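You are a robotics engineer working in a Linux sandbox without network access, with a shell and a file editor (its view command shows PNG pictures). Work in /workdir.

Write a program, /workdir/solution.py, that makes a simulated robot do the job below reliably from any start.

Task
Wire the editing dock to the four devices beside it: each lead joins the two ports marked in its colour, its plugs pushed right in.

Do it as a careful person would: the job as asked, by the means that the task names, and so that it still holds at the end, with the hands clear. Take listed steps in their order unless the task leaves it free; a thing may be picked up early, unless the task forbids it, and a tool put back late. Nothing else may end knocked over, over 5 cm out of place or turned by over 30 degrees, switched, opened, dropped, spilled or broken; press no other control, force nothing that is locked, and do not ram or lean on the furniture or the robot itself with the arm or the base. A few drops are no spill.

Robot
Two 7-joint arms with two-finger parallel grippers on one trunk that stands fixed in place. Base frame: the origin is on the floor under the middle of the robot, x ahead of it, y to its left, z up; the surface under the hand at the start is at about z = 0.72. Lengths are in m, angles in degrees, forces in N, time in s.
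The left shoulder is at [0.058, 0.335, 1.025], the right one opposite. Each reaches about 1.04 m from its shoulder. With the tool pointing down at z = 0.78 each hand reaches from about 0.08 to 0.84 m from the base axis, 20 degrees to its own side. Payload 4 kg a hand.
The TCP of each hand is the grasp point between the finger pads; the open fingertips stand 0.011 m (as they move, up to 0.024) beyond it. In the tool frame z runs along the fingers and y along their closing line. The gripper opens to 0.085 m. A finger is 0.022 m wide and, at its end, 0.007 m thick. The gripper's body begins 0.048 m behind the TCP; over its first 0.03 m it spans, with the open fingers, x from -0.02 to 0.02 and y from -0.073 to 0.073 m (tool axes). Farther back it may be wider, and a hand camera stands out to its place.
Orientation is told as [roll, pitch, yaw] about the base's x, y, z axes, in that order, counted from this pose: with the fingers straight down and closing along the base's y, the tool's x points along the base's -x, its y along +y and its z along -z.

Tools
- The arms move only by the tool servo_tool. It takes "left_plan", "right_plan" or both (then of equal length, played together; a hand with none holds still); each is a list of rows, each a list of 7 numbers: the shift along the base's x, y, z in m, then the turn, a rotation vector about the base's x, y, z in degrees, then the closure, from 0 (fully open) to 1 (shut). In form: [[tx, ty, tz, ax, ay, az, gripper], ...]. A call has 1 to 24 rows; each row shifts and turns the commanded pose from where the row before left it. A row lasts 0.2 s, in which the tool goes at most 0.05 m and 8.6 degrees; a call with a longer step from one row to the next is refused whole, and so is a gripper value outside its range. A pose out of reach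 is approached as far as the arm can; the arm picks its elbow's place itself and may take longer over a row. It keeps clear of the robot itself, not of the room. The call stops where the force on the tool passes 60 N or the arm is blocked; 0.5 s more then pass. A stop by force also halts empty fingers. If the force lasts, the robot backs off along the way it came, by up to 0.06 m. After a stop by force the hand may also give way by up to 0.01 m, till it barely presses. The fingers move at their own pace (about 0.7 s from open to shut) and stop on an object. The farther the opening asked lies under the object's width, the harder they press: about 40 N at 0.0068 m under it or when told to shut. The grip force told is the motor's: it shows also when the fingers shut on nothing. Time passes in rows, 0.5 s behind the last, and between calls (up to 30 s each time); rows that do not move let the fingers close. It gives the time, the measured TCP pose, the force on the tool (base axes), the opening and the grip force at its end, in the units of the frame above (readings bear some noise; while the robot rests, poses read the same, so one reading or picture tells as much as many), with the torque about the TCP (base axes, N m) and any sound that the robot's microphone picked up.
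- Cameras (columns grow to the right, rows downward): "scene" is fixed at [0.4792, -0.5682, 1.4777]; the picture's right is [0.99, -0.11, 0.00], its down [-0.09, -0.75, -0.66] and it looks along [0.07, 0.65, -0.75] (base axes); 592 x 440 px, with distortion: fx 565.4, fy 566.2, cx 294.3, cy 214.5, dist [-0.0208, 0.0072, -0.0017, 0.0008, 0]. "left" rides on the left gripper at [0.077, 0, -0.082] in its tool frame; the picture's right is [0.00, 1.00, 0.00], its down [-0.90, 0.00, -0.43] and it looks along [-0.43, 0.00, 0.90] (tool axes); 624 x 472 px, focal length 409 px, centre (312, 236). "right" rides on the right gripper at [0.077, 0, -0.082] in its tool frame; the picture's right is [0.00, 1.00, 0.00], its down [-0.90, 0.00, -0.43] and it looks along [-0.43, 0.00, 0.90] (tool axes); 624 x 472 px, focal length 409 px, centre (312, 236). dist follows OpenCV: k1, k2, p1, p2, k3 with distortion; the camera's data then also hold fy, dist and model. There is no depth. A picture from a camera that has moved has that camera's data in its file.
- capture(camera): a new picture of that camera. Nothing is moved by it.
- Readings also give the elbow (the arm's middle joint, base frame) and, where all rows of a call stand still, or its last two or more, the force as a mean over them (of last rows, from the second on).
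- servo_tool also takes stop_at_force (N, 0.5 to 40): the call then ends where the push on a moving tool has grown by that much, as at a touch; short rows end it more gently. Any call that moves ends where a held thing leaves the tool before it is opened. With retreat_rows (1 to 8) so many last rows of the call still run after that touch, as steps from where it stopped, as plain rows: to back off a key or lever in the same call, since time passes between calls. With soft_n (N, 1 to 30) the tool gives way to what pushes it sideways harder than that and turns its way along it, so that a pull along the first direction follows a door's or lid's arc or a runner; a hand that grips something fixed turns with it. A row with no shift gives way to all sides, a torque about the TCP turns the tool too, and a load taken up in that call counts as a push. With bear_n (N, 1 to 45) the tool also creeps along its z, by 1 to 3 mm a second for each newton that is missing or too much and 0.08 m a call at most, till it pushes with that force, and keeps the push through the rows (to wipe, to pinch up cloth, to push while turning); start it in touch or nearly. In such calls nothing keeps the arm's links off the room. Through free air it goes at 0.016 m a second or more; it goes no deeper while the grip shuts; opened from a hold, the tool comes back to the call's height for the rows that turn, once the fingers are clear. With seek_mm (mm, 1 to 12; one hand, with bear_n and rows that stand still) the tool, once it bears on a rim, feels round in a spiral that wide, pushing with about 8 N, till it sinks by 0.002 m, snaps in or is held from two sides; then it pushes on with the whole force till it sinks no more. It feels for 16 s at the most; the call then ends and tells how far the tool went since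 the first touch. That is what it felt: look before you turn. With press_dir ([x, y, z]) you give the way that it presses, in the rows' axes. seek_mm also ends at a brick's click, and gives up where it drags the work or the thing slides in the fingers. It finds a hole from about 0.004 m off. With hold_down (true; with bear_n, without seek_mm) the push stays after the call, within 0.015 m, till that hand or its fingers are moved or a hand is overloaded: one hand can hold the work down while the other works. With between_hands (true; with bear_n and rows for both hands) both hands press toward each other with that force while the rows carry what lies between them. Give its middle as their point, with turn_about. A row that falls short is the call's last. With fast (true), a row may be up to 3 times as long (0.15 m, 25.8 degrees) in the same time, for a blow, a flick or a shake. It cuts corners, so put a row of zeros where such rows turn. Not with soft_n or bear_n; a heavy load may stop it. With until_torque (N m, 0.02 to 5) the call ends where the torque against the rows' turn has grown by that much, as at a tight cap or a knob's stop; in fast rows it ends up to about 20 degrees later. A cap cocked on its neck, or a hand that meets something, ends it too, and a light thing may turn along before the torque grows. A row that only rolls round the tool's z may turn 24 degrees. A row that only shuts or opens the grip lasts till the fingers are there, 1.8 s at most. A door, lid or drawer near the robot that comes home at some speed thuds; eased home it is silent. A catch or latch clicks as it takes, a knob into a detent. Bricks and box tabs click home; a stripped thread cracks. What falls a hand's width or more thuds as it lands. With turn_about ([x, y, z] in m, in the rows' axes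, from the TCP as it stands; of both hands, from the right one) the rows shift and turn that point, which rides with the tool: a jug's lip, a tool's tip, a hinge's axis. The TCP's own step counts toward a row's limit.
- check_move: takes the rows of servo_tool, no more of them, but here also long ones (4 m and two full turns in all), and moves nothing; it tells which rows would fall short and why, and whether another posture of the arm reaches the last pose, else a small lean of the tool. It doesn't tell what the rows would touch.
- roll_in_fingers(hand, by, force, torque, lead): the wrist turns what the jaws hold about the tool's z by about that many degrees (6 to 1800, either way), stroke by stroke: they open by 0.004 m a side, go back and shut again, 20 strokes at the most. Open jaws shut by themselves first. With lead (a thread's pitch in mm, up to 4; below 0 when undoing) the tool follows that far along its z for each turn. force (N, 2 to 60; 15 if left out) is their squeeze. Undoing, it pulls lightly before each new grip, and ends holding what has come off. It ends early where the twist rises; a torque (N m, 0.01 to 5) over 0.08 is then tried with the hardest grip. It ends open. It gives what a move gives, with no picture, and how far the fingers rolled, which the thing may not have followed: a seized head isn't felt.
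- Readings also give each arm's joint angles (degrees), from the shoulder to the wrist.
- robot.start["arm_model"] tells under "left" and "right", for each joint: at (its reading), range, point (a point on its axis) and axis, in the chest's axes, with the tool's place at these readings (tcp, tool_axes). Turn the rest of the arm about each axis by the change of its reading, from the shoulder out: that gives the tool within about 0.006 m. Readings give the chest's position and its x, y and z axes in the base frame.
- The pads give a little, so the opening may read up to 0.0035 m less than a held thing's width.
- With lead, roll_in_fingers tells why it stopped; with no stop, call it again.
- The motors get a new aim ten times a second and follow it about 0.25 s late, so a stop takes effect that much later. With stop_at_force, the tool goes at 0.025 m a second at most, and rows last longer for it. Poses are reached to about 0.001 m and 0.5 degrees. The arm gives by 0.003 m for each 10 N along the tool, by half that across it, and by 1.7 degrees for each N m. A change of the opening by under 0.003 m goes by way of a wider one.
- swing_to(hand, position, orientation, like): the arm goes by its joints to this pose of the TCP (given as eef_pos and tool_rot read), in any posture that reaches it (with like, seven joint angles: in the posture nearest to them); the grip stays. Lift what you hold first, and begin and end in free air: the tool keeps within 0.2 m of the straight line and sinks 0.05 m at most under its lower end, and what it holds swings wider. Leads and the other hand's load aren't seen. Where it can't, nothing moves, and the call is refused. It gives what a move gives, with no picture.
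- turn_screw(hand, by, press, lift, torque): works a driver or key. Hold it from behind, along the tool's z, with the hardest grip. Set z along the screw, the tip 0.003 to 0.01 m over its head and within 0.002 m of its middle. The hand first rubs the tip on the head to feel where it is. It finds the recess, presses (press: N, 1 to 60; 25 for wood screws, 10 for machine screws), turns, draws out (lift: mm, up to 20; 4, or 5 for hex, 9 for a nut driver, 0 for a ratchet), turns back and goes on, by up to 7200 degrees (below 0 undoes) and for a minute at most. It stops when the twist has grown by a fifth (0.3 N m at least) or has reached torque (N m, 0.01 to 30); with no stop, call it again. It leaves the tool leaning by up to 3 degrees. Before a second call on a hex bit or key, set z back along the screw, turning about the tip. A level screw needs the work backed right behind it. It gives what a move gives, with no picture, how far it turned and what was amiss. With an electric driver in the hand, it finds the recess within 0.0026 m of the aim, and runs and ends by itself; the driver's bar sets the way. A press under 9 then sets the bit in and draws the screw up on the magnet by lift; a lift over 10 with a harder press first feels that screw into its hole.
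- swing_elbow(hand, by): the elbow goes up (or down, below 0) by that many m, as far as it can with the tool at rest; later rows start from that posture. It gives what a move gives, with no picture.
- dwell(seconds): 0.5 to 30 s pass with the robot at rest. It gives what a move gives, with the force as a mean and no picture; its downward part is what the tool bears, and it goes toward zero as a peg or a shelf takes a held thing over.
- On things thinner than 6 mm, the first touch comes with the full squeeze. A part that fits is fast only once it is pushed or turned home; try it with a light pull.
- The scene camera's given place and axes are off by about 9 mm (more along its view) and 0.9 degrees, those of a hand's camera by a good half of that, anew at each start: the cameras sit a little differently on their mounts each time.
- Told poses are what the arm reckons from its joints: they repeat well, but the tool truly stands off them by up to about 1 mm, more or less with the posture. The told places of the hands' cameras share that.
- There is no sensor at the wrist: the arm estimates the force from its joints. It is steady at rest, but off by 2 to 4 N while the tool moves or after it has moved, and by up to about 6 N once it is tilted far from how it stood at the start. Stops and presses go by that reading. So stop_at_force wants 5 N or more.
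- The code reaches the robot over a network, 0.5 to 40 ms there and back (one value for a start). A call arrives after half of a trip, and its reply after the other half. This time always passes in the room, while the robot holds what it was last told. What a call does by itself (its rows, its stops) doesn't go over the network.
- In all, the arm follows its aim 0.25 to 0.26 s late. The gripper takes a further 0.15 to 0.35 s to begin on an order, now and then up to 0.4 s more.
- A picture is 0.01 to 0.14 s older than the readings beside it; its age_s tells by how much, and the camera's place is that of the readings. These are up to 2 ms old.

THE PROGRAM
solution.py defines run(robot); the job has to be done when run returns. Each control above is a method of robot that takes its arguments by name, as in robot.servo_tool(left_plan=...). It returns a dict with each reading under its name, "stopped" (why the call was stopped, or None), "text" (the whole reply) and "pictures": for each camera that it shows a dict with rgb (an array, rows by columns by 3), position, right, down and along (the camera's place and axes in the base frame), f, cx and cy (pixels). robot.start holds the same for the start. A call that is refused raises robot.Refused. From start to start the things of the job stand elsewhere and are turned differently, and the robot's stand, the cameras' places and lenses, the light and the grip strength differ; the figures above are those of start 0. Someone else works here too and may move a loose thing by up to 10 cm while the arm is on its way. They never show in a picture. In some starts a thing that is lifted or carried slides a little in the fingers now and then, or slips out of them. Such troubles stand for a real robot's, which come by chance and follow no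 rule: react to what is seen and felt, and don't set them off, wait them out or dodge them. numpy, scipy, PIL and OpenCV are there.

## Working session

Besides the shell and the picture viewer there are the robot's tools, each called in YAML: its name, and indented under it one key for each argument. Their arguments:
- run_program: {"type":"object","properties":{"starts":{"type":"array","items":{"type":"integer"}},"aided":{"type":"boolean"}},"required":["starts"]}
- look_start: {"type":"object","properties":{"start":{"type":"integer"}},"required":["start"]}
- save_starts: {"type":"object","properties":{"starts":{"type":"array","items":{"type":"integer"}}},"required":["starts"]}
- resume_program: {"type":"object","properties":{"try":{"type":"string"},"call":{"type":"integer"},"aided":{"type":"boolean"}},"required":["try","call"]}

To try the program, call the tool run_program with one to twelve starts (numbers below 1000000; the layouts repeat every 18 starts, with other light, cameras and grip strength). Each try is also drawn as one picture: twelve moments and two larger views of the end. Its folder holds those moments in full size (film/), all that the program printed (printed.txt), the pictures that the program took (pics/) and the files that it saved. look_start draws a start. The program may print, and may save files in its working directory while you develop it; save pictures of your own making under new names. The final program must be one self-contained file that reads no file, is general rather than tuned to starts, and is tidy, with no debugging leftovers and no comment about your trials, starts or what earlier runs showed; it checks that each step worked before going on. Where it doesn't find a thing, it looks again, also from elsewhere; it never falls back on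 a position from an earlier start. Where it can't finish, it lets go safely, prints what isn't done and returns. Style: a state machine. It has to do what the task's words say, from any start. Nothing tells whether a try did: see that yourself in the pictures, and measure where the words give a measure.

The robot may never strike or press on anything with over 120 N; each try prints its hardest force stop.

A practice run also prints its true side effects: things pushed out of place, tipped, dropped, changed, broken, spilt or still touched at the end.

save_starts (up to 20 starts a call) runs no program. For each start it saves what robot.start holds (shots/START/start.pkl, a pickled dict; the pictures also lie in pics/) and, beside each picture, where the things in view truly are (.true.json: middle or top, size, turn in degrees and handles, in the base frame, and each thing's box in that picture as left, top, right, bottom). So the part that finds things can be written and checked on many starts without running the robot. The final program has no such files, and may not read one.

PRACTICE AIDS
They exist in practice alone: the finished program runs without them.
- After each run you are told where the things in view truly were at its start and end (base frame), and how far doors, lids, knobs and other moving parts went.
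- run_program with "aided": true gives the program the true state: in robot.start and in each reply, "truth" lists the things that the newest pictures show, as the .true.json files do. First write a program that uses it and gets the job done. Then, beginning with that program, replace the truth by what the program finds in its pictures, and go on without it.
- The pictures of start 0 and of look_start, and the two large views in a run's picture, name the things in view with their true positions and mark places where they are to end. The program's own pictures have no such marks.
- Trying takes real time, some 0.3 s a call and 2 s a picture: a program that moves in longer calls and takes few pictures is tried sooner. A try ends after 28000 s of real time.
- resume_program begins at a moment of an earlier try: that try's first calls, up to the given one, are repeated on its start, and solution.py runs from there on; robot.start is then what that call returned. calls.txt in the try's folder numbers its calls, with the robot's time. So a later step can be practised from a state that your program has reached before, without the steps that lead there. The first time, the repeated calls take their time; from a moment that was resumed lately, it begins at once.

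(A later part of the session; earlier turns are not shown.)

```bash
cd /workdir && cat src/c_board.py src/d_plug.py
```

```text
# ---------------------------------------------------------------- finding the board by its port marks

def ring_outline():
    """Points on the edges of a port's coloured ring, and their directions away from the colour."""
    points, outward = [], []
    for (width, height), sign in ((RING_OUTER, 1), (RING_INNER, -1)):
        for side, part in product((-1, 1), np.linspace(-0.6, 0.6, 5)):
            points += [(0, side * width / 2, part * height / 2), (0, part * width / 2, side * height / 2)]
            outward += [(0, side * sign, 0), (0, 0, side * sign)]
    return np.array(points), np.array(outward, float)


RING_POINTS, RING_OUTWARD = ring_outline()
Sighting = namedtuple("Sighting", "view port points pixels normals")


def colour_spots(view, height):
    """Colour and level place of the patches that are about as large as a port's ring, with or without its plug."""
    spots = []
    for colour in ("red", "blue", "yellow"):
        mask = (tint(view.rgb, colour) > 0.5).astype(np.uint8)
        for contour in cv2.findContours(mask, cv2.RETR_LIST, cv2.CHAIN_APPROX_SIMPLE)[0]:
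            if cv2.contourArea(contour) < 4000:
                cv2.fillPoly(mask, [contour], 1)
        mask = cv2.morphologyEx(mask, cv2.MORPH_OPEN, cv2.getStructuringElement(cv2.MORPH_ELLIPSE, (9, 9)))
        _, _, stats, centres = cv2.connectedComponentsWithStats(mask)
        for (_, _, width, rows, _), place in zip(stats[1:], view.on_plane(centres[1:], height)):
            if 0.02 < max(width, rows) / view.focal[0] * np.linalg.norm(place - view.pose[:3, 3]) < 0.075:
                spots.append((colour, place[:2]))
    return spots


def spot_board(view, height):
    """A rough board pose from the pattern of the coloured rings, or None."""
    spots = colour_spots(view, height + PORT_HEIGHT)
    pairs = [(port, place) for port in PORTS for colour, place in spots if colour == port.colour]
    guesses = []
    for (port_a, a), (port_b, b) in combinations(pairs, 2):
        span = port_b.y - port_a.y
        if span == 0 or abs(np.linalg.norm(b - a) - abs(span)) > 0.008 + 0.08 * abs(span):
            continue
        left = (b - a) / span
        facing = (a - view.pose[:2, 3]) @ [left[1], -left[0]] > 0
        agreeing = {port: place for port, place in pairs
                    if np.linalg.norm(a + (port.y - port_a.y) * left - place) < 0.018}
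        if facing and len(agreeing) >= 3:
            guesses.append(agreeing)
    best, most = None, 4.9
    for guess in sorted(guesses, key=len, reverse=True)[:12]:
        left, origin = np.polyfit([port.y for port in guess], list(guess.values()), 1)
        board = frame((*origin, height), np.degrees(np.arctan2(-left[0], left[1])))
        votes = 1.5 * len(guess) + 0.5 * sum(sight_ring(view, board, port, 0.018) is not None for port in PORTS)
        if votes > most:
            best, most = board, votes
    return best


def sight_ring(view, board, port, slack):
    """The edges of one port's ring, looked for within slack of where the board's pose puts it."""
    points = apply(port_frame(port), RING_POINTS)
    outward = RING_OUTWARD @ board[:3, :3].T
    pixels, normals = image_normals(view, apply(board, points), np.cross(outward, board[:3, 0]), outward)
    if view.shows(pixels).mean() < 0.7:
        return None
    image = view.channel(port.colour)
    radius = int(slack * view.focal[0] / np.linalg.norm(apply(board, points[0]) - view.pose[:3, 3])) + 1
    shifts = np.mgrid[-radius:radius + 1, -radius:radius + 1].reshape(2, -1).T[:, None]
    contrast = sample(image, pixels + shifts - 1.5 * normals) - sample(image, pixels + shifts + 1.5 * normals)
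    pixels = pixels + shifts[np.clip(contrast, -20, 20).mean(1).argmax()]
    offsets = np.arange(-2.5, 2.6, 0.5)
    distance, strength = peaks(slopes(image, pixels, normals, offsets), offsets)
    good = view.shows(pixels) & (abs(distance) < 1.9) & (strength > max(2.5, 0.3 * np.median(strength)))
    if good.mean() < 0.5:
        return None
    return Sighting(view, port, points[good], (pixels + distance[:, None] * normals)[good], normals[good])


def fit_board(views, board, slack, calibrate=False, height_slack=1e-5):
    """Fit the board's pose, and if asked the camera's mounting error, to the rings in these views.

    Returns the pose, the mounting error and the sightings that agree with them.
    """
    mount, agreeing = views[0].mount, []
    if calibrate:
        spread = [0.05, 0.05, height_slack, 0.1] + [0.005] * 3 + [0.01] * 3
    else:
        spread = [slack, slack, height_slack, slack]
    for reach in (slack, 0.002):
        sightings = [sight_ring(view, board, port, reach) for view in views for port in PORTS]
        sightings = [sighting for sighting in sightings if sighting]
        if not sightings:
            return board, mount, []

        def poses(steps):
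            change = steps * spread
            return board @ nudge([*change[:3], 0, 0, change[3]]), mount @ nudge(change[4:]) if calibrate else mount

        def misses(steps):
            pose, error = poses(steps)
            return [((s.view.project(apply(pose, s.points), s.view.told @ error) - s.pixels) * s.normals).sum(1)
                    for s in sightings]

        steps = least_squares(lambda x: np.concatenate(misses(x) + [x]), np.zeros(len(spread)),
                              loss="soft_l1", f_scale=1.0).x
        agreeing = [s for s, miss in zip(sightings, misses(steps)) if np.median(abs(miss)) < 1.2]
        board, mount = poses(steps)
        for view in views:
            view.mount = mount
    return board, mount, agreeing


# ---------------------------------------------------------------- finding plugs and cables

class Plan:
    """A view redrawn as a plan of a part of the board, one millimetre to the pixel."""

    STEP = 0.001

    def __init__(self, view, board, height, centre, reach, boxes):
        self.corner = np.asarray(centre[:2]) - reach
        self.board = board
        count = int(2 * reach / self.STEP)
        grid = np.mgrid[:count, :count].transpose(1, 2, 0) * self.STEP + self.corner
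        pixels = view.project(apply(board, np.dstack([grid, np.full((count, count), height)])))
        hidden = np.zeros(view.rgb.shape[:2], np.uint8)
        for box in boxes.reshape(-1, 3, 2):
            corners = view.project(apply(board, list(product(*box))))
            cv2.fillConvexPoly(hidden, cv2.convexHull(np.clip(corners, -5000, 5000).astype(np.int32)), 1)
        self.valid = view.shows(pixels) & (sample(hidden, pixels) == 0) & (grid[..., 0] < 0)
        self.rgb = cv2.remap(view.rgb, pixels.astype(np.float32), None, cv2.INTER_LINEAR)

    def mask(self, colour):
        """How surely each pixel shows a lead of this colour, from 0 to 1."""
        if not self.valid.any():
            return np.zeros(self.valid.shape, np.float32)
        if colour != "white":
            return tint(self.rgb, colour) * self.valid
        palest = self.rgb.min(2)
        filled = np.where(self.valid, palest, np.median(palest[self.valid]))
        ground = cv2.medianBlur(filled.astype(np.uint8), 55)
        neutral = palest > 0.68 * self.rgb.max(2)
        return np.clip((palest / (ground + 3.0) - 1.2) / 0.3, 0, 1).astype(np.float32) * (neutral & self.valid)

    def at(self, image, points):
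        """The image's values at points given in the base frame."""
        cells = (apply(inv(self.board), points)[..., :2] - self.corner) / self.STEP
        return sample(image, cells[..., ::-1]) * ((cells >= 0) & (cells < len(image))).all(-1)

    def pose(self, cell, heading, height):
        return self.board @ frame((*(self.corner + np.array(cell) * self.STEP), height), heading)


def plug_stencil(kind, heading):
    """Weights that add up to about 1 over a plug's mask: body and cable sleeve for, surroundings against."""
    x, y = np.mgrid[-32:33, -32:33] * Plan.STEP
    cos, sin = np.cos(np.radians(heading)), np.sin(np.radians(heading))
    along, across = x * cos + y * sin, abs(y * cos - x * sin)
    front, side = kind.length / 2, kind.width / 2
    body = (abs(along) < front - 0.001) & (across < side - 0.001)
    sleeve = (along < -front - 0.002) & (along > -front - 0.016) & (across < 0.002)
    flanks = (abs(along) < front + 0.008) & (across > side + 0.003) & (across < side + 0.008)
    shoulders = (abs(along) > front + 0.004) & (abs(along) < front + 0.009) & (across > 0.0055) & (across < side + 0.003)
    beyond = (along > front + 0.004) & (along < front + 0.016) & (across < 0.002)
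    parts = ((body, 0.85), (sleeve, 0.15), (flanks, -0.6), (shoulders, -0.25), (beyond, -0.1))
    return sum(part * weight / part.sum() for part, weight in parts).astype(np.float32)


def spot_plugs(plan, colour, kind):
    """Rough poses of the plugs of this colour that lie in the plan, the surest first."""
    mask = plan.mask(colour).astype(np.float32)
    headings = np.arange(-180, 180, 7.5)
    scores = np.array([cv2.filter2D(mask, -1, plug_stencil(kind, heading), borderType=cv2.BORDER_CONSTANT)
                       for heading in headings])
    thick = cv2.morphologyEx(mask, cv2.MORPH_OPEN, cv2.getStructuringElement(cv2.MORPH_ELLIPSE, (9, 9)))
    best, found = scores.max(0) * (cv2.blur(thick, (15, 15)) > 0.35), []
    while best.max() > 0.45:
        cell = np.unravel_index(best.argmax(), best.shape)
        middle = plan.pose(cell, headings[scores[:, cell[0], cell[1]].argmax()], kind.height / 2)
        found.append(middle @ frame((kind.length / 2, 0, 0)))
        cv2.circle(best, (int(cell[1]), int(cell[0])), 22, 0, -1)
    return found


def trace_cable(plan, colour, start):
    """Poses (base frame) 5 mm apart along a cable, from a pose that lies on it and points along it."""
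    mask = cv2.GaussianBlur(plan.mask(colour).astype(np.float32), (0, 0), 1.5)
    ahead = np.outer(np.arange(0.003, 0.026, 0.002), (1, 0, 0))
    poses = [start]
    while len(poses) < 30:
        options = [poses[-1] @ frame(heading=turn) for turn in range(-30, 31, 3)]
        scores = [plan.at(mask, apply(option, ahead)).mean() for option in options]
        if max(scores) < 0.15:
            break
        poses.append(options[int(np.argmax(scores))] @ frame((0.005, 0, 0)))
    return poses


def cable_behind(plan, plug, port):
    """Whether a plug's cable leaves it at the back, as it does unless the pose is turned about."""
    line = np.array(list(product(np.arange(0.004, 0.022, 0.001), (-0.001, 0, 0.001), [0])))
    mask = plan.mask(port.colour)
    return plan.at(mask, apply(plug, -line - (port.kind.length, 0, 0))).mean() > plan.at(mask, apply(plug, line)).mean()


def spot_cables(views, board, centre, own_colour, boxes):
    """Points (board frame) near a place at which the views agree in showing a cable of another colour."""
    points = []
    for height in np.arange(0.003, 0.035, 0.003):
        plans = [Plan(view, board, height, centre, 0.08, boxes) for view in views]
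        seen = np.sum([plan.valid for plan in plans], 0) >= min(len(views), 2)
        for colour in set(COLOURS) - {own_colour}:
            cells = np.argwhere(seen & np.all([(plan.mask(colour) > 0.6) | ~plan.valid for plan in plans], 0))
            points.append(np.c_[plans[0].corner + cells * Plan.STEP, np.full(len(cells), height)])
    return np.vstack(points)


def box_outline(eye, middle, size, radius):
    """Points on the outline of a rounded box seen from eye, with their edge and outward directions."""
    half, rows = np.array(size) / 2 - radius, []
    for axis, signs in product(range(3), product((-1, 1), repeat=2)):
        along = np.eye(3)[axis]
        faces = np.roll(np.eye(3), -axis, 0)[1:] * np.array(signs)[:, None]
        edge = middle + faces.sum(0) * half
        if np.prod(faces @ (eye - edge)) < 0:
            outward = unit(np.cross(along, eye - edge))
            outward *= np.sign(outward @ faces.sum(0))
            for part in np.linspace(-0.9, 0.9, 2 + int(half[axis] / 0.0009)):
                rows.append((edge + part * half * along + radius * outward, along, outward))
    return np.array(rows)


def plug_outline(view, plug, kind):
    """The outlines of a plug's body and of its metal tip, as far as this view sees them."""
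    eye = apply(inv(plug), view.pose[:3, 3])
    middle, size = np.array([-kind.length / 2, 0, 0]), np.array([kind.length, kind.width, kind.height])
    body = box_outline(eye, middle, size, EDGE_RADIUS)
    sleeve = np.outer(np.linspace(-kind.length, -kind.length - RELIEF - 0.005, 12), (1, 0, 0))
    gaps = np.linalg.norm(np.cross(sleeve[:, None] - eye, unit(body[:, 0] - eye)), axis=2).min(0)
    tip = box_outline(eye, np.array([kind.tip / 2, 0, 0]), (kind.tip, kind.tip_width, kind.tip_height), 0.0004)
    rays = tip[:, None, 0] + unit(eye - tip[:, None, 0]) * np.linspace(0, 0.03, 31)[:, None]
    covered = (abs(rays - middle) < size / 2 + 0.0002).all(2).any(1)
    return body[gaps > 0.004], tip[~covered]


class Outline:
    """One part of a plug's outline in one view, and the image in which it shows best."""

    def __init__(self, view, plug, rows, colour):
        self.view, self.points = view, rows[:, 0]
        self.image, self.signed = view.channel(colour), colour != "white"
        self.flank = (abs(rows[:, 2, 1]) > 0.7) & self.signed
        along, outward = rows[:, 1] @ plug[:3, :3].T, rows[:, 2] @ plug[:3, :3].T
        self.pixels, self.normals = image_normals(view, apply(plug, self.points), along, outward)

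    def contrast(self, fall):
        return fall if self.signed else np.maximum(fall, -0.8 * fall)

    def scores(self, poses, blur):
        """For each pose, roughly how many of the points have an edge under them."""
        pixels = self.view.project(np.einsum("nij,kj->nki", poses[:, :3, :3], self.points) + poses[:, None, :3, 3])
        fall = sample(self.image, pixels - blur * self.normals) - sample(self.image, pixels + blur * self.normals)
        return np.tanh(self.contrast(fall) / 15).sum(1)

    def snap(self, reach):
        """Move the pixels onto the nearest edges in the image."""
        offsets = np.arange(-reach, reach + 0.1, 0.5)
        distance, strength = peaks(self.contrast(slopes(self.image, self.pixels, self.normals, offsets)), offsets)
        self.found = self.view.inside(self.pixels) & (strength > 2) & (abs(distance) < reach - 0.5)
        self.pixels = self.pixels + distance[:, None] * self.normals

    def misses(self, plug, shading):
        """How far the pose puts the points from their edges. Shade makes flanks look a little narrow."""
        offset = ((self.view.project(apply(plug, self.points)) - self.pixels) * self.normals).sum(1)
        return (offset - shading * self.flank)[self.found]


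def fit_plug(views, plug, colour, kind, spread):
    """Fit a plug's pose to its outline in the views.

    spread tells how far off the given pose may be: three shifts (m), then roll, pitch and heading (degrees).
    Returns the pose and the share of the body's outline that was seen where the pose puts it.
    """
    spread = np.r_[spread[:3], np.radians(spread[3:])]
    middle = frame((-kind.length / 2, 0, 0))

    def pose_of(steps):
        return plug @ middle @ nudge(steps[:6] * spread) @ inv(middle)

    def outlines(pose):
        parts = [(view, *plug_outline(view, pose, kind)) for view in views]
        return ([Outline(view, pose, body, colour) for view, body, _ in parts],
                [Outline(view, pose, tip, "white") for view, _, tip in parts if len(tip)])

    steps, draws = np.zeros(7), np.random.default_rng(0)
    bodies, tips = outlines(plug)
    count = sum(len(body.points) for body in bodies)
    for width, blur in ((1.0, 3.0), (0.4, 2.0), (0.2, 1.5)):
        trials = np.vstack([steps, steps + width * np.c_[draws.standard_normal((500, 6)), np.zeros(500)]])
        poses = np.array([pose_of(trial) for trial in trials])
        scores = sum(part.scores(poses, blur) for part in bodies + tips) / count
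        steps = trials[(scores - 0.006 * (trials ** 2).sum(1)).argmax()]

    for reach in (4, 3, 3):
        bodies, tips = outlines(pose_of(steps))
        for part in bodies + tips:
            part.snap(reach)

        def costs(trial):
            pose = pose_of(trial)
            return np.r_[np.concatenate([weight * np.arcsinh(part.misses(pose, 1.5 * trial[6]) / 0.5)
                                         for parts, weight in ((bodies, 1), (tips, 0.5)) for part in parts]), 2.5 * trial]

        steps = least_squares(costs, steps).x
    pose = pose_of(steps)
    seen = sum((abs(body.misses(pose, np.clip(1.5 * steps[6], 0, 1.2))) < 1).sum() for body in bodies)
    return pose, float(seen / sum(len(body.points) for body in bodies))


def fit_lying_plug(view, rough, colour, kind):
    """Fit a spotted plug. One that is partly hidden is spotted a little off, so it gets further tries."""
    fits = []
    for ahead in (0, 0.004, -0.004):
        fits.append(fit_plug([view], rough @ frame((ahead, 0, 0)), colour, kind, (0.003, 0.002, 0.001, 3, 3, 6)))
        if fits[-1][1] > 0.7:
            break
    return max(fits, key=lambda fit: fit[1])
```

```bash
cd /workdir && cat src/e_arm.py src/f_grasp.py
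```

```text
# ---------------------------------------------------------------- the arms

FINGERTIP = 0.0235
WRIST = np.array([0, 0, 0.333])
CAMERA = np.array([-0.077, 0, 0.1055])
CAMERA_AXIS = np.array([0.43, 0, -0.903])
WIDE_OPEN = 0.085
NEAREST, EASY, FARTHEST = 0.265, 0.70, 0.725
ACROSS = 0.22

# With the wrist turned over, the last joint is in mid-range and the hand can face either way along the board.
TURNED_WRIST = [-25, 32, -62, 83, -150, -82, -40]
PLAIN_WRIST = [-25, 32, -62, 83, 30, 82, 140]


class Interrupted(Exception):
    """A move was stopped or fell short."""


class Arm:
    """One arm with its gripper and camera. Poses are those of the hand frame, as its camera tells places."""

    def __init__(self, robot, side):
        self.robot, self.side = robot, side
        self.sign = 1 if side == "left" else -1
        self.reading = robot.start
        model = robot.start["arm_model"][side]
        self.shoulder = robot.start["chest position"] + model["point"][1] @ np.array(robot.start["chest axes"])
        self.closure = 0.0
        self.bias = np.zeros(3)
        self.mount = np.eye(4)
        self.board_height = None
        self.heard = ""

    @property
    def pose(self):
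        roll, pitch, yaw = self.reading[self.side + "_tool_rot"]
        return frame(self.reading[self.side + "_eef_pos"] + self.bias, yaw, -pitch, roll) @ frame((0, 0, -FINGERTIP))

    @property
    def opening(self):
        return self.reading[self.side + "_grip_width"]

    def stretch(self, pose):
        """How far the wrist is from the shoulder at this pose."""
        return np.linalg.norm(apply(pose, WRIST) - self.shoulder)

    def reaches(self, pose):
        """Whether the hand gets to this pose without coming near the other arm."""
        return NEAREST - 0.012 < self.stretch(pose) < FARTHEST and self.sign * pose[1, 3] > -ACROSS

    def nearest_reachable(self, pose, lean=0):
        """The pose brought within reach: leaned away from the shoulder by up to lean degrees, then shifted level."""
        axis = unit(np.cross((0, 0, 1), apply(pose, WRIST) - self.shoulder))
        pose = pose.copy()
        for _ in range(lean):
            if self.stretch(pose) < NEAREST:
                pose[:3, :3] = Rotation.from_rotvec(axis, degrees=True).as_matrix() @ pose[:3, :3]
        out = apply(pose, WRIST) - self.shoulder
        radius = np.sqrt(np.clip(out @ out, NEAREST ** 2, FARTHEST ** 2) - out[2] ** 2)
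        return frame((*(unit(out[:2]) * radius - out[:2]), 0)) @ pose

    def look(self):
        """A picture that shows the hand at rest, however old it is."""
        self.reading = self.robot.dwell(seconds=0.5)
        return View(self.robot.capture(camera=self.side)["pictures"][self.side], self.opening, self.mount)

    def play(self, rows, **options):
        """Run rows of shift and turn with the present grip. Returns why they stopped, or None."""
        plan = [[*map(float, row), self.closure] for row in rows]
        self.reading = self.robot.servo_tool(**{self.side + "_plan": plan}, **options)
        self.heard += " ".join(line for line in self.reading["text"].split("\n") if line.startswith("heard"))
        return self.reading["stopped"]

    def move(self, *poses, step=0.045, turn=8.0, **options):
        """Go through the poses in straight lines, by at most step (m) and turn (degrees) a row."""
        rows, last = [], self.pose
        for pose in poses:
            shift = apply(pose, (0, 0, FINGERTIP)) - apply(last, (0, 0, FINGERTIP))
            twist = Rotation.from_matrix(pose[:3, :3] @ last[:3, :3].T).as_rotvec(degrees=True)
            count = int(max(np.linalg.norm(shift) / step, np.linalg.norm(twist) / turn)) + 1
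            rows += [np.r_[shift, twist] / count] * count
            last = pose
        for first in range(0, len(rows), 24):
            stopped = self.play(rows[first:first + 24], **options)
            if stopped:
                raise Interrupted(stopped)

    def settle(self, pose, step=0.01):
        """Go to a pose, and correct what the arm missed it by."""
        for _ in range(3):
            self.move(pose, step=step)
            miss = inv(pose) @ self.pose
            if np.linalg.norm(miss[:3, 3]) < 0.0009 and abs(angles(miss)).max() < 0.8:
                return
        if np.linalg.norm(miss[:3, 3]) > 0.004 or abs(angles(miss)).max() > 3:
            raise Interrupted("the pose is out of reach")

    def feel(self, pose):
        """Go gently to a pose. A touch ends the move, and is trouble unless it comes just before the end."""
        try:
            self.move(pose, step=0.005, stop_at_force=9)
        except Interrupted:
            if np.linalg.norm((pose - self.pose)[:3, 3]) > 0.003:
                raise

    def grip(self, opening):
        self.closure = float(np.clip(1 - opening / WIDE_OPEN, 0, 1))
        self.play(np.zeros((3, 6)))

    def get_ready(self):
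        """Swing to the working posture in front of the shoulder."""
        place = (self.shoulder + (0.43, -0.085 * self.sign, 0.025)).tolist()
        for posture in (TURNED_WRIST, PLAIN_WRIST, TURNED_WRIST):
            try:
                self.reading = self.robot.swing_to(hand=self.side, position=place, orientation=[0, 0, 0], like=posture)
            except self.robot.Refused:
                continue
            if posture is TURNED_WRIST and not self.reading["stopped"]:
                return

    def contorted(self):
        """Whether the shoulder or the wrist has passed its straight position and left the working posture."""
        joints = self.reading[self.side + "_joint angles"]
        return joints[1] < 0 or joints[5] > -10 or max(abs(joints[0]), abs(joints[2])) > 155

    def elbow_out(self):
        """Lower an elbow that has crept up, which keeps the shoulder and the wrist bent and so quick to turn."""
        line = unit(apply(self.pose, WRIST) - self.shoulder)
        elbow = self.reading[self.side + "_elbow"] - self.shoulder
        elbow = elbow - line * (elbow @ line)
        radius = np.linalg.norm(elbow)
        if 0.05 < self.sign * elbow @ unit(np.cross((0, 0, 1), line)) / radius < 0.55:
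            drop = elbow[2] - 0.68 * radius * np.linalg.norm(line[:2])
            self.reading = self.robot.swing_elbow(hand=self.side, by=-float(drop))

    def rise(self, height):
        """Draw the hand up along its fingers, if it is under this height."""
        pose = self.pose
        if pose[2, 3] < height - 0.003:
            self.move(pose @ frame((0, 0, (height - pose[2, 3]) / pose[2, 2])), step=0.03)

    def park(self):
        self.move(frame(self.shoulder + (0.34, 0.04 * self.sign, 0)))
        self.elbow_out()


def gripper_points(opening):
    """Points on the gripper and its camera, in the hand frame."""
    half = opening / 2
    heights = np.arange(0, 0.14, 0.005)
    widths = np.interp(heights, (0, 0.02, 0.051, 0.095, 0.11, 0.135),
                       (half + 0.008, half + 0.012, half + 0.031, max(0.067, half + 0.031), 0.067, 0.045))
    depths = np.interp(heights, (0, 0.03, 0.051, 0.1, 0.115), (0.011, 0.012, 0.02, 0.02, 0.038))
    body = [(x * depth, y * width, z) for z, width, depth in zip(heights, widths, depths)
            for x, y in product((-1, 0, 1), np.linspace(-1, 1, 9))]
    return np.vstack([body, CAMERA + list(product(np.linspace(-0.022, 0.022, 4), repeat=3))])


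def clearance(hand, points, boxes):
    """The least distance from the gripper's points to the boxes' tops and sides, for a pose in the board frame."""
    x, y, z = apply(hand, points).T[..., None]
    x0, x1, y0, y1, _, top = boxes.T
    return np.maximum.reduce([x0 - x, x - x1, y0 - y, y - y1, z - top]).min()


def aim_camera(target, distance, heading, pitch, roll):
    """The hand's pose that puts the target in the middle of its picture."""
    return frame(target, heading, pitch, roll) @ frame(-CAMERA - distance * CAMERA_AXIS)


# ---------------------------------------------------------------- planning a grasp and a way to the port

Grasp = namedtuple("Grasp", "landing beside final")
PAD_SETBACK = 0.018
FINGER_ROOM = 0.008
TILT = 15


def level(pose):
    """The pose's footprint on the board."""
    return frame((pose[0, 3], pose[1, 3], 0), angles(pose)[0])


def grasp_spot(plug, kind):
    """The place under a plug where the fingertips go."""
    underside = apply(plug, (-0.025, 0, 0))[2] - kind.height / 2
    return level(plug) @ frame((-PAD_SETBACK, 0, max(underside - 0.001, 0)))


def straddle(spot, opening, aside, tilt, roll):
    """The hand's pose beside a spot, with the lowest corner of its fingers just over the spot's height."""
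    height = 0.0013 + 0.011 * abs(np.sin(np.radians(tilt))) + (opening / 2 + 0.007) * abs(np.sin(np.radians(roll)))
    return spot @ frame((0, aside, height), 0, tilt, roll)


def under_fingers(cables, hand, opening):
    """The cables' points that the fingers would meet, or get between them, on coming down to this pose."""
    x, y, _ = apply(inv(hand), cables).T
    return cables[(abs(x) < 0.015) & (abs(y) < opening / 2 + 0.01)]


def landing_places(spot, port, connected):
    """Places in line with a grasp spot, the best first: near it, and inside any loop that its port is inside."""
    loops = [(a.y, b.y) for a, b in combinations(connected, 2) if a.colour == b.colour and (a.y > port.y) != (b.y > port.y)]
    places = [spot @ frame((0.012 * step, 0, 0)) for step in (0, 1, 2, 3, -1, -2, -3, -4, -5, -6)]
    return sorted(places, key=lambda place: any((a > place[1, 3]) == (b > place[1, 3]) for a, b in loops))


def plan_grasp(spot, opening, reaches, boxes, landings=None, cables=np.zeros((0, 3))):
    """How to bring the fingers, opened so far, to a spot (board frame), or None.

    Where a cable runs over the spot, the fingers come down clear of it and shove it away as they slide there.
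    Close to a device they come down leaning away from it, and draw the thing aside as they straighten.
    """
    points = gripper_points(opening)
    raised = cables[cables[:, 2] > 0.013]

    def free(*poses):
        return all(reaches(pose) and clearance(pose, points, boxes) > 0.003 for pose in poses)

    leans = [(0, 0)] + [(side * shift, -side * roll) for roll, shift, side in
                        product((5, 10, 14), (0.008, 0.016, 0.024, 0.032), (1, -1))]
    postures = [(tilt, aside, roll) for tilts in ((TILT, 22, 28), (8, 1), (-8, -18))
                for (aside, roll), tilt in product(leans, tilts)
                if free(straddle(spot, opening, aside, tilt, 0), straddle(spot, opening, 0, tilt, roll))]
    for place, (tilt, aside, roll) in product(landings or [spot], postures):
        landing = straddle(place, opening, 0, tilt, roll)
        if len(under_fingers(raised, landing, opening)) < 20 and free(landing, landing @ frame((0, 0, 0.04))):
            poses = landing, straddle(spot, opening, 0, tilt, roll), straddle(spot, opening, aside, tilt, 0)
            # Over a cable that lies on the board, the fingertips stay a cable's thickness higher.
            trodden = sum((under_fingers(cables, pose, opening)[:, 2] < 0.007).sum() for pose in poses[:2]) > 20
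            return Grasp(*(frame((0, 0, trodden * max(0.003 - spot[2, 3], 0))) @ pose for pose in poses))
    return None


def way_to_port(plug, port, connected):
    """Poses (board frame) that lead a lifted plug to its port without winding its cable round a connected lead."""
    x, y = plug[:2, 3]
    side = np.sign(y - port.y)
    other_end = next(other for other in PORTS if other.colour == port.colour and other is not port)
    if port is BACKUP and other_end not in connected and connected:
        # Draw the lead's far plug through under the connected leads, then lay the slack outward.
        return [frame((x, y, 0.06), angles(plug)[0]), frame((-0.10, 0.43, 0.06), 90),
                frame((-0.20, 0.49, 0.06), 70), frame((-0.21, port.y + 0.06, 0.06), 25)]
    if abs(y - port.y) < 0.13 or abs(port.y) > 0.1:
        return []
    if not any(min(y, port.y) < other.y < max(y, port.y) for other in connected):
        return [frame((min(x, -0.13), y - 0.055 * side, 0.055), 45 * side)]
    # Go round the outside of the loops, which draws the cable out from under them.
    return [frame((min(x, -0.19), y - 0.03 * side, 0.05), 85 * side),
            frame((-0.26, (y + port.y) / 2, 0.05), 70 * side),
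            frame((-0.23, port.y + 0.03 * side, 0.065), 25 * side)]
```

```bash
cd /workdir && cat src/g_job.py
```

```text
# ---------------------------------------------------------------- the job

TRAVEL_HEIGHT = 0.145
MAX_TRIES = 8
# Distance (m), then heading, pitch and roll (degrees) of the hand.
CALIBRATION_VIEWS = ((0.34, 0, 20, 0), (0.25, 35, 20, 0), (0.27, 0, 3, 0), (0.25, -35, 20, 0),
                     (0.24, 0, 35, 0), (0.23, 0, 22, 15), (0.23, 0, 22, -15))
# Changes to the aim for one try after another: height (m), pitch and roll (degrees).
AIM_CHANGES = ((0, 0, 0), (0.003, 3, 0), (-0.003, 0, 3))


class Wiring:
    """The state machine. Each state is a method that returns the next one."""

    def __init__(self, robot):
        self.robot = robot
        self.arms = [Arm(robot, "right"), Arm(robot, "left")]
        self.arm = None
        self.board = None
        self.done, self.entered = set(), set()
        self.tries = dict.fromkeys(STEPS, 0)
        self.searches = self.inspections = self.aims = 0
        self.port = self.overview = self.plug = self.grasp = self.held = None

    def run(self):
        state = self.get_ready
        while state:
            try:
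                state = state()
            except (Interrupted, self.robot.Refused) as trouble:
                print(f"{state.__name__}: {trouble}")
                state = self.recover if state not in (self.recover, self.finish) else None

    # ------------------------------------------------------------ helpers

    @property
    def connected(self):
        return self.done - {ASIDE}

    @property
    def boxes(self):
        return obstacles(self.connected)

    def withdraw(self):
        self.arm.rise(BOARD_HEIGHT + TRAVEL_HEIGHT)
        self.arm.park()

    def use(self, arm):
        """Make this arm the working one, with the other out of its way."""
        if self.arm not in (arm, None):
            self.withdraw()
        self.arm = arm
        self.board[2, 3] = arm.board_height or BOARD_HEIGHT

    def reachable(self, pose):
        return any(arm.board_height and arm.reaches(self.board @ pose) for arm in self.arms)

    def in_reach(self, pose):
        return self.arm.reaches(self.board @ pose)

    def choose_arm(self, *poses):
        """Use the arm that reaches these poses (board frame) best, but keep the present one if it does so easily."""
        def effort(arm):
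            return max(arm.stretch(self.board @ pose) + (arm.sign * (self.board @ pose)[1, 3] < -ACROSS) for pose in poses)

        if effort(self.arm) > EASY:
            self.use(min((arm for arm in self.arms if arm.board_height), key=effort))

    def travel(self, pose, opening=WIDE_OPEN):
        """Take the empty hand over the devices to a pose (board frame), coming down along the fingers."""
        self.arm.rise(BOARD_HEIGHT + TRAVEL_HEIGHT)
        self.arm.elbow_out()
        self.arm.closure = 1 - opening / WIDE_OPEN
        above = pose @ frame((0, 0, max(TRAVEL_HEIGHT - pose[2, 3], 0) / pose[2, 2]))
        self.arm.move(*(self.arm.nearest_reachable(self.board @ place) for place in (above, pose)))

    def track_board(self, view):
        """Bring the board's pose up to date from a view. Returns whether the view showed enough of it."""
        board, _, rings = fit_board([view], self.board, 0.006)
        moved = np.linalg.norm(board[:2, 3] - self.board[:2, 3]) > 0.003
        if len(rings) < (2 if moved else 1):
            rough = spot_board(view, self.board[2, 3])
            board, _, rings = fit_board([view], self.board if rough is None else rough, 0.02)
            if len(rings) < 3:
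                return False
        self.board = board
        return True

    def close_in(self):
        """Carry out the planned grasp."""
        landing, beside, final = (self.board @ pose for pose in self.grasp)
        self.arm.settle(landing @ frame((0, 0, 0.04)), step=0.02)
        self.arm.feel(landing)
        self.arm.move(beside, final, step=0.005, turn=2.5)
        self.arm.grip(0)

    def holds_plug(self):
        return abs(self.arm.opening - self.port.kind.width) < 0.0022

    def hand_for(self, plug):
        """The hand's pose in the base frame that puts the held plug at this pose (board frame)."""
        return self.board @ plug @ inv(self.held)

    def held_plug(self):
        """The held plug's pose in the board frame."""
        return inv(self.board) @ self.arm.pose @ self.held

    def view_ports(self, *ports):
        pose = aim_camera((-0.01, np.mean([port.y for port in ports]), PORT_HEIGHT), 0.25, 0, 12, 0)
        self.choose_arm(pose)
        self.travel(pose)
        view = self.arm.look()
        self.track_board(view)
        return view

    def plug_in_port(self, view, port):
        """The pose (board frame) of the plug that this view shows in a port or hanging from its mouth, or None."""
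        fits = [fit_plug([view], self.board @ port_frame(port) @ frame((-gap, 0, 0)), port.colour, port.kind,
                         (0.003, 0.0005, 0.0003, 1, 1.5, 1.5)) for gap in (0.001, port.kind.tip)]
        plug, seen = fits[fits[1][1] > fits[0][1] + 0.1]
        if seen < 0.45:
            return None
        plug = inv(self.board) @ plug
        hanging = port_frame(port) @ frame((0.001 - port.kind.tip, 0, -0.003), 0, 18)
        return hanging if plug[0, 3] < 0.001 - port.kind.tip else plug

    def seated(self, view, port):
        plug = self.plug_in_port(view, port)
        return plug is not None and plug[0, 3] > -0.002

    # ------------------------------------------------------------ states: getting to know the place

    def get_ready(self):
        for arm in self.arms:
            arm.get_ready()
            arm.park()
        return self.find_board

    def find_board(self):
        """Look round with both hands until the port marks are in view."""
        self.searches += 1
        if self.arm:
            self.withdraw()
        if self.searches > 6:
            print("The dock was not found.")
            return self.finish
        for (reach, pitch), heading, arm in product(((0.36, 18), (0.26, 8)), (-15, 25, -40, 60), self.arms[::-1]):
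            arm.closure = 0.0
            arm.move(frame(arm.shoulder, heading * arm.sign) @ frame((reach, 0, 0), 15 * arm.sign, pitch))
            board = spot_board(arm.look(), BOARD_HEIGHT)
            arm.park()
            if board is not None:
                self.board = board
                return self.calibrate
        return self.find_board

    def calibrate(self):
        """Measure the board, and how each camera sits on its hand, from several sides."""
        for arm in self.arms:
            poses = [aim_camera((0, 0.06 * arm.sign, PORT_HEIGHT), *view) for view in CALIBRATION_VIEWS]
            first = self.board @ poses[0]
            if arm.board_height or arm.stretch(first) > FARTHEST + 0.02 or arm.sign * first[1, 3] < 0.08 - ACROSS:
                continue
            self.use(arm)
            self.travel(poses[0])
            views, biases = [], []
            for pose in poses:
                arm.elbow_out()
                arm.move(arm.nearest_reachable(self.board @ pose))
                views.append(arm.look())
                biases.append(arm.bias + views[-1].told[:3, 3] - apply(arm.pose, CAMERA))
                if len(views) == 1 and (rough := spot_board(views[0], BOARD_HEIGHT)) is not None:
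                    self.board = rough
            board, _, rings = fit_board(views, self.board, 0.018, calibrate=True, height_slack=0.02)
            if len(rings) < 15:
                return self.find_board
            arm.bias = np.mean(biases, 0)
            # The views tell the height least well, so a small difference from the expected one is mostly put aside.
            board[2, 3] -= 0.7 * np.clip(board[2, 3] - BOARD_HEIGHT - arm.bias[2], -0.003, 0.003)
            self.board, arm.mount, _ = fit_board(views, board, 0.004, calibrate=True)
            arm.board_height = self.board[2, 3]
        ready = [arm for arm in self.arms if arm.board_height]
        if not ready:
            return self.find_board
        self.use(self.arm if self.arm in ready else ready[0])
        return self.next_port

    # ------------------------------------------------------------ states: one plug

    def next_port(self):
        if SERVER in self.done or DOCK_BLUE in self.done or self.tries[ASIDE] > 2:
            self.done.add(ASIDE)
        waiting = [port for port in STEPS if port not in self.done and self.tries[port] < MAX_TRIES]
        if not waiting:
            return self.inspect
        self.port = min(waiting, key=lambda port: self.tries[port] // 5)
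        self.tries[self.port] += 1
        if self.arm.contorted():
            self.withdraw()
            self.arm.get_ready()
        return self.check_port if self.port in self.entered else self.find_plug

    def check_port(self):
        """A plug that is only partly in its port is taken from there, to be put in afresh."""
        self.overview = self.view_ports(self.port)
        self.plug = self.plug_in_port(self.overview, self.port)
        if self.plug is None:
            return self.find_plug
        if self.plug[0, 3] < -0.002:
            return self.approach
        self.done.add(self.port)
        return self.next_port

    def find_plug(self):
        """Look the board over for a free plug that fits the port."""
        port = self.port
        kinds = {other.kind for other in PORTS if other.colour == port.colour and other not in self.done}
        places = sorted((port.look_at, -0.22, 0, 0.22), key=lambda y: abs(y - port.look_at))
        for x, y in [(-0.11, y) for y in places if not 0 < abs(y - port.look_at) < 0.1] + [(-0.19, y) for y in places[1:]]:
            pose = frame((x, y, 0.20), 0, 2 if x > -0.15 else 5)
            self.choose_arm(pose)
            self.travel(pose)
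            view = self.arm.look()
            if not self.track_board(view) and x > -0.15:
                return self.find_board
            found = []
            plan = Plan(view, self.board, port.kind.height / 2, (-0.14, y), 0.24, self.boxes)
            for rough in spot_plugs(plan, port.colour, port.kind)[:4]:
                fits = {kind: fit_lying_plug(view, rough, port.colour, kind) for kind in kinds}
                plug, seen = fits[port.kind]
                if seen > 0.55 and seen >= max(other for _, other in fits.values()) and cable_behind(plan, plug, port):
                    plug = inv(self.board) @ plug
                    found.append((seen - 2 * abs(plug[1, 3] - port.look_at), plug))
            if found:
                self.overview, self.plug = view, max(found, key=lambda entry: entry[0])[1]
                return self.approach
        print(f"No free plug was seen for the {port.name}.")
        return self.next_port

    def approach(self):
        """Hover over the plug, measure it from two places, and choose how the fingers come down."""
        port = self.port
        if port is ASIDE and self.plug[1, 3] < port.y + 0.015:
            self.done.add(port)
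            return self.next_port
        opening = port.kind.width + FINGER_ROOM
        grasp = plan_grasp(grasp_spot(self.plug, port.kind), opening, self.reachable, self.boxes)
        if grasp is None:
            return self.tug
        self.choose_arm(grasp.final, port_frame(port) @ frame((-PAD_SETBACK, 0, 0), 0, TILT))
        arm, hover, points = self.arm, grasp.beside @ frame((0, 0, 0.06)), gripper_points(opening)
        beside = max((hover @ frame((0, side, 0.015)) for side in (-0.05, 0.05)),
                     key=lambda pose: min(clearance(pose, points, self.boxes), 0.02) + self.in_reach(pose))
        self.travel(beside, opening)
        arm.elbow_out()
        views = [arm.look()]
        arm.move(arm.nearest_reachable(self.board @ hover), step=0.025)
        views.append(arm.look())
        plug, seen = fit_plug(views, self.board @ self.plug, port.colour, port.kind, (0.004, 0.003, 0.002, 4, 5, 4))
        if seen < 0.45:
            return self.tug if self.tries[port] % 3 == 0 else self.next_port
        self.plug = inv(self.board) @ plug
        spot = grasp_spot(self.plug, port.kind)
        cables = spot_cables([self.overview, *views], self.board, apply(spot, (-0.017, 0, 0)), port.colour, self.boxes)
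        self.grasp = plan_grasp(spot, opening, self.in_reach, self.boxes, landing_places(spot, port, self.connected), cables)
        return self.take if self.grasp else self.tug

    def take(self):
        arm = self.arm
        landing, beside, final = (self.board @ pose for pose in self.grasp)
        slide = (landing - beside)[:3, 3]
        if slide.any():
            arm.move(frame(slide) @ arm.pose, step=0.025)
        self.close_in()
        if not self.holds_plug():
            print(f"The fingers missed the plug for the {self.port.name}.")
            return self.let_go
        held = inv(arm.pose) @ frame((final - beside)[:3, 3] * [1, 1, 0]) @ self.board @ self.plug
        self.held = frame(held[:3, 3] * [1, 0, 1], 0, angles(held)[1], angles(held)[2] / 2)
        self.aims = 0
        if slide.any():
            arm.move(frame(slide + (0, 0, 0.003)) @ arm.pose, step=0.01)
        return self.put_aside if self.port is ASIDE else self.carry

    def put_aside(self):
        """Draw the plug along the board's front, out of the way."""
        self.lay(frame((np.clip(self.held_plug()[0, 3], -0.165, -0.15), self.port.y, 0), -90), 0.012)
        if self.holds_plug():
            self.done.add(self.port)
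        return self.let_go

    def carry(self):
        arm = self.arm
        if np.linalg.norm((self.held_plug() - port_frame(self.port))[:3, 3]) < 0.018:
            arm.move(frame(-0.03 * self.board[:3, 0]) @ arm.pose, step=0.005)
            return self.aim
        arm.move(arm.nearest_reachable(frame((0, 0, 0.035)) @ arm.pose, 10), step=0.015)
        way = way_to_port(self.held_plug(), self.port, self.connected)
        arm.move(*(arm.nearest_reachable(self.hand_for(pose), 20) for pose in way), step=0.022, turn=6)
        return self.aim

    def aim(self):
        """Hold the plug in front of its port, and measure both the board and the plug in the fingers."""
        arm, port = self.arm, self.port
        before = self.hand_for(frame((-0.085, port.y, 0.048)))
        arm.move(arm.nearest_reachable(before, 15), step=0.02, turn=6)
        arm.elbow_out()
        view = arm.look()
        plug, seen = fit_plug([view], arm.pose @ self.held, port.colour, port.kind, (0.004, 0.0007, 0.0008, 3, 2.5, 1))
        held = inv(arm.pose) @ plug
        if not self.holds_plug():
            return self.let_go
        if seen < 0.3 or np.linalg.norm((held - self.held)[:3, 3]) > 0.006:
            print(f"The plug for the {port.name} has slid in the fingers.")
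            return self.set_down
        if clearance(port_frame(port) @ inv(held), gripper_points(port.kind.width), obstacles()) < 0.0015:
            return self.set_down
        self.held = held
        if not self.track_board(view):
            arm.move(arm.nearest_reachable(self.board @ frame((-0.09, 0.7 * port.y, 0.15), 0, 12)), step=0.025)
            found = self.track_board(arm.look())
            arm.move(arm.nearest_reachable(self.hand_for(frame((-0.085, port.y, 0.048))), 15), step=0.025)
            if not found:
                return self.set_down
        return self.insert

    def insert(self):
        """Feel the plug into the port and push till it snaps home."""
        arm, port = self.arm, self.port
        height, pitch, roll = AIM_CHANGES[self.aims]
        self.aims += 1

        def poised(gap):
            # Pushing tips the hand forward, so the plug starts with its nose a little up.
            return self.hand_for(frame((-gap, port.y, PORT_HEIGHT + height), 0, 3 + pitch, roll) @ frame((-port.kind.tip, 0, 0)))

        arm.move(poised(0.02), step=0.02)
        arm.settle(poised(0.005))
        arm.heard = ""
        self.entered.add(port)
        arm.play(np.zeros((3, 6)), bear_n=15, seek_mm=5, press_dir=self.board[:3, 0].tolist())
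        if "snap" not in arm.heard and self.holds_plug() and self.held_plug()[0, 3] > 0.003 - port.kind.tip:
            self.rock_home()
        if not self.holds_plug():
            return self.let_go
        if "snap" in arm.heard:
            return self.release
        arm.move(frame(-0.025 * self.board[:3, 0]) @ arm.pose, step=0.005)
        return self.aim if self.aims < len(AIM_CHANGES) else self.set_down

    def rock_home(self):
        """Push a plug that has entered its port harder, rocking it a little."""
        arm = self.arm
        inward, left = self.board[:3, 0], self.board[:3, 1]
        pivot = (arm.pose @ self.held)[:3, 3] - apply(arm.pose, (0, 0, FINGERTIP))
        turns = [-1.5 * left] * 2 + [1.5 * sign * inward for sign in (1, 1, -1, -1, -1, -1, 1, 1)] + [0 * left] * 3
        arm.play([np.r_[0, 0, 0, turn] for turn in turns], bear_n=18, press_dir=inward.tolist(), turn_about=pivot.tolist())

    def release(self):
        """Let the plug go and see that it sits right in."""
        arm, port = self.arm, self.port
        arm.grip(port.kind.width + FINGER_ROOM)
        self.held = None
        arm.move(arm.pose @ frame((0, 0, 0.025)), step=0.01)
        if self.seated(self.view_ports(port), port):
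            print(f"Connected: {port.name}.")
            self.done.add(port)
        else:
            print(f"The plug is not right in the {port.name}.")
        return self.next_port

    # ------------------------------------------------------------ states: trouble and the end

    def tug(self):
        """Draw a plug that the fingers cannot get at into the open, by its cable."""
        port, opening = self.port, CABLE + 0.012
        sleeve = level(self.plug) @ frame((-port.kind.length - RELIEF, 0, CABLE / 2), 180)
        plan = Plan(self.overview, self.board, CABLE / 2, sleeve[:2, 3], 0.16, self.boxes)
        for place in trace_cable(plan, port.colour, self.board @ sleeve)[3::2]:
            spot = level(inv(self.board) @ place) @ frame((0, 0, -0.002), 180)
            cables = spot_cables([self.overview], self.board, spot[:2, 3], port.colour, self.boxes)
            self.grasp = plan_grasp(spot, opening, self.reachable, self.boxes, cables=cables)
            if self.grasp:
                break
        else:
            print(f"The plug for the {port.name} lies where the hand has no room.")
            return self.next_port
        self.choose_arm(self.grasp.final)
        self.travel(self.grasp.landing @ frame((0, 0, 0.06)), opening)
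        self.close_in()
        if self.arm.opening > 0.001:
            pull = np.array([-0.1, np.clip(port.y, self.plug[1, 3] - 0.04, self.plug[1, 3] + 0.04)]) - self.plug[:2, 3]
            pull *= min(1, 0.08 / np.linalg.norm(pull))
            self.arm.move(frame((0, 0, 0.007)) @ self.arm.pose)
            self.arm.feel(frame(self.board[:3, :3] @ (*pull, 0)) @ self.arm.pose)
        return self.let_go

    def lay(self, spot, lift):
        """Bring the held plug down on a spot of the board, from this height."""
        over, on = (self.hand_for(spot @ frame((0, 0, self.port.kind.height / 2 + height))) for height in (lift, 0.003))
        here = self.arm.pose
        here[2, 3] = max(here[2, 3], over[2, 3])
        self.arm.move(*(self.arm.nearest_reachable(pose, 15) for pose in (here, over, on)), step=0.015, turn=6)

    def set_down(self):
        """Lay the held plug on the board to take it afresh."""
        plug = self.held_plug()
        self.lay(frame((np.clip(plug[0, 3], -0.12, -0.05), np.clip(plug[1, 3], -0.27, 0.27), 0), angles(plug)[0]), 0.03)
        return self.let_go

    def let_go(self):
        self.held = None
        self.arm.grip(min(self.arm.opening + 0.012, WIDE_OPEN))
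        self.arm.rise(BOARD_HEIGHT + TRAVEL_HEIGHT)
        return self.next_port

    def recover(self):
        """After a move that was stopped: put down what is held, once, and start that plug afresh."""
        if self.port is None:
            return self.find_board
        if self.held is not None and self.holds_plug() and self.aims < 10:
            self.aims = 10
            return self.set_down
        return self.let_go

    def inspect(self):
        """Look at every connected plug once more; one that has come loose is connected again."""
        self.inspections += 1
        for group in (PORTS[:2], PORTS[2:6], PORTS[6:]):
            view = self.view_ports(*group)
            for port in self.done.intersection(group):
                if not self.seated(view, port):
                    print(f"The plug has come loose from the {port.name}.")
                    self.done.remove(port)
        retry = any(port not in self.done and self.tries[port] < MAX_TRIES for port in PORTS)
        return self.next_port if retry and self.inspections < 4 else self.finish

    def finish(self):
        if self.arm:
            self.withdraw()
        missing = [port.name for port in PORTS if port not in self.done]
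        print("Not done: no plug in the " + ", ".join(missing) + "." if missing else "All four leads are connected.")
        return None


def run(robot):
    Wiring(robot).run()
```

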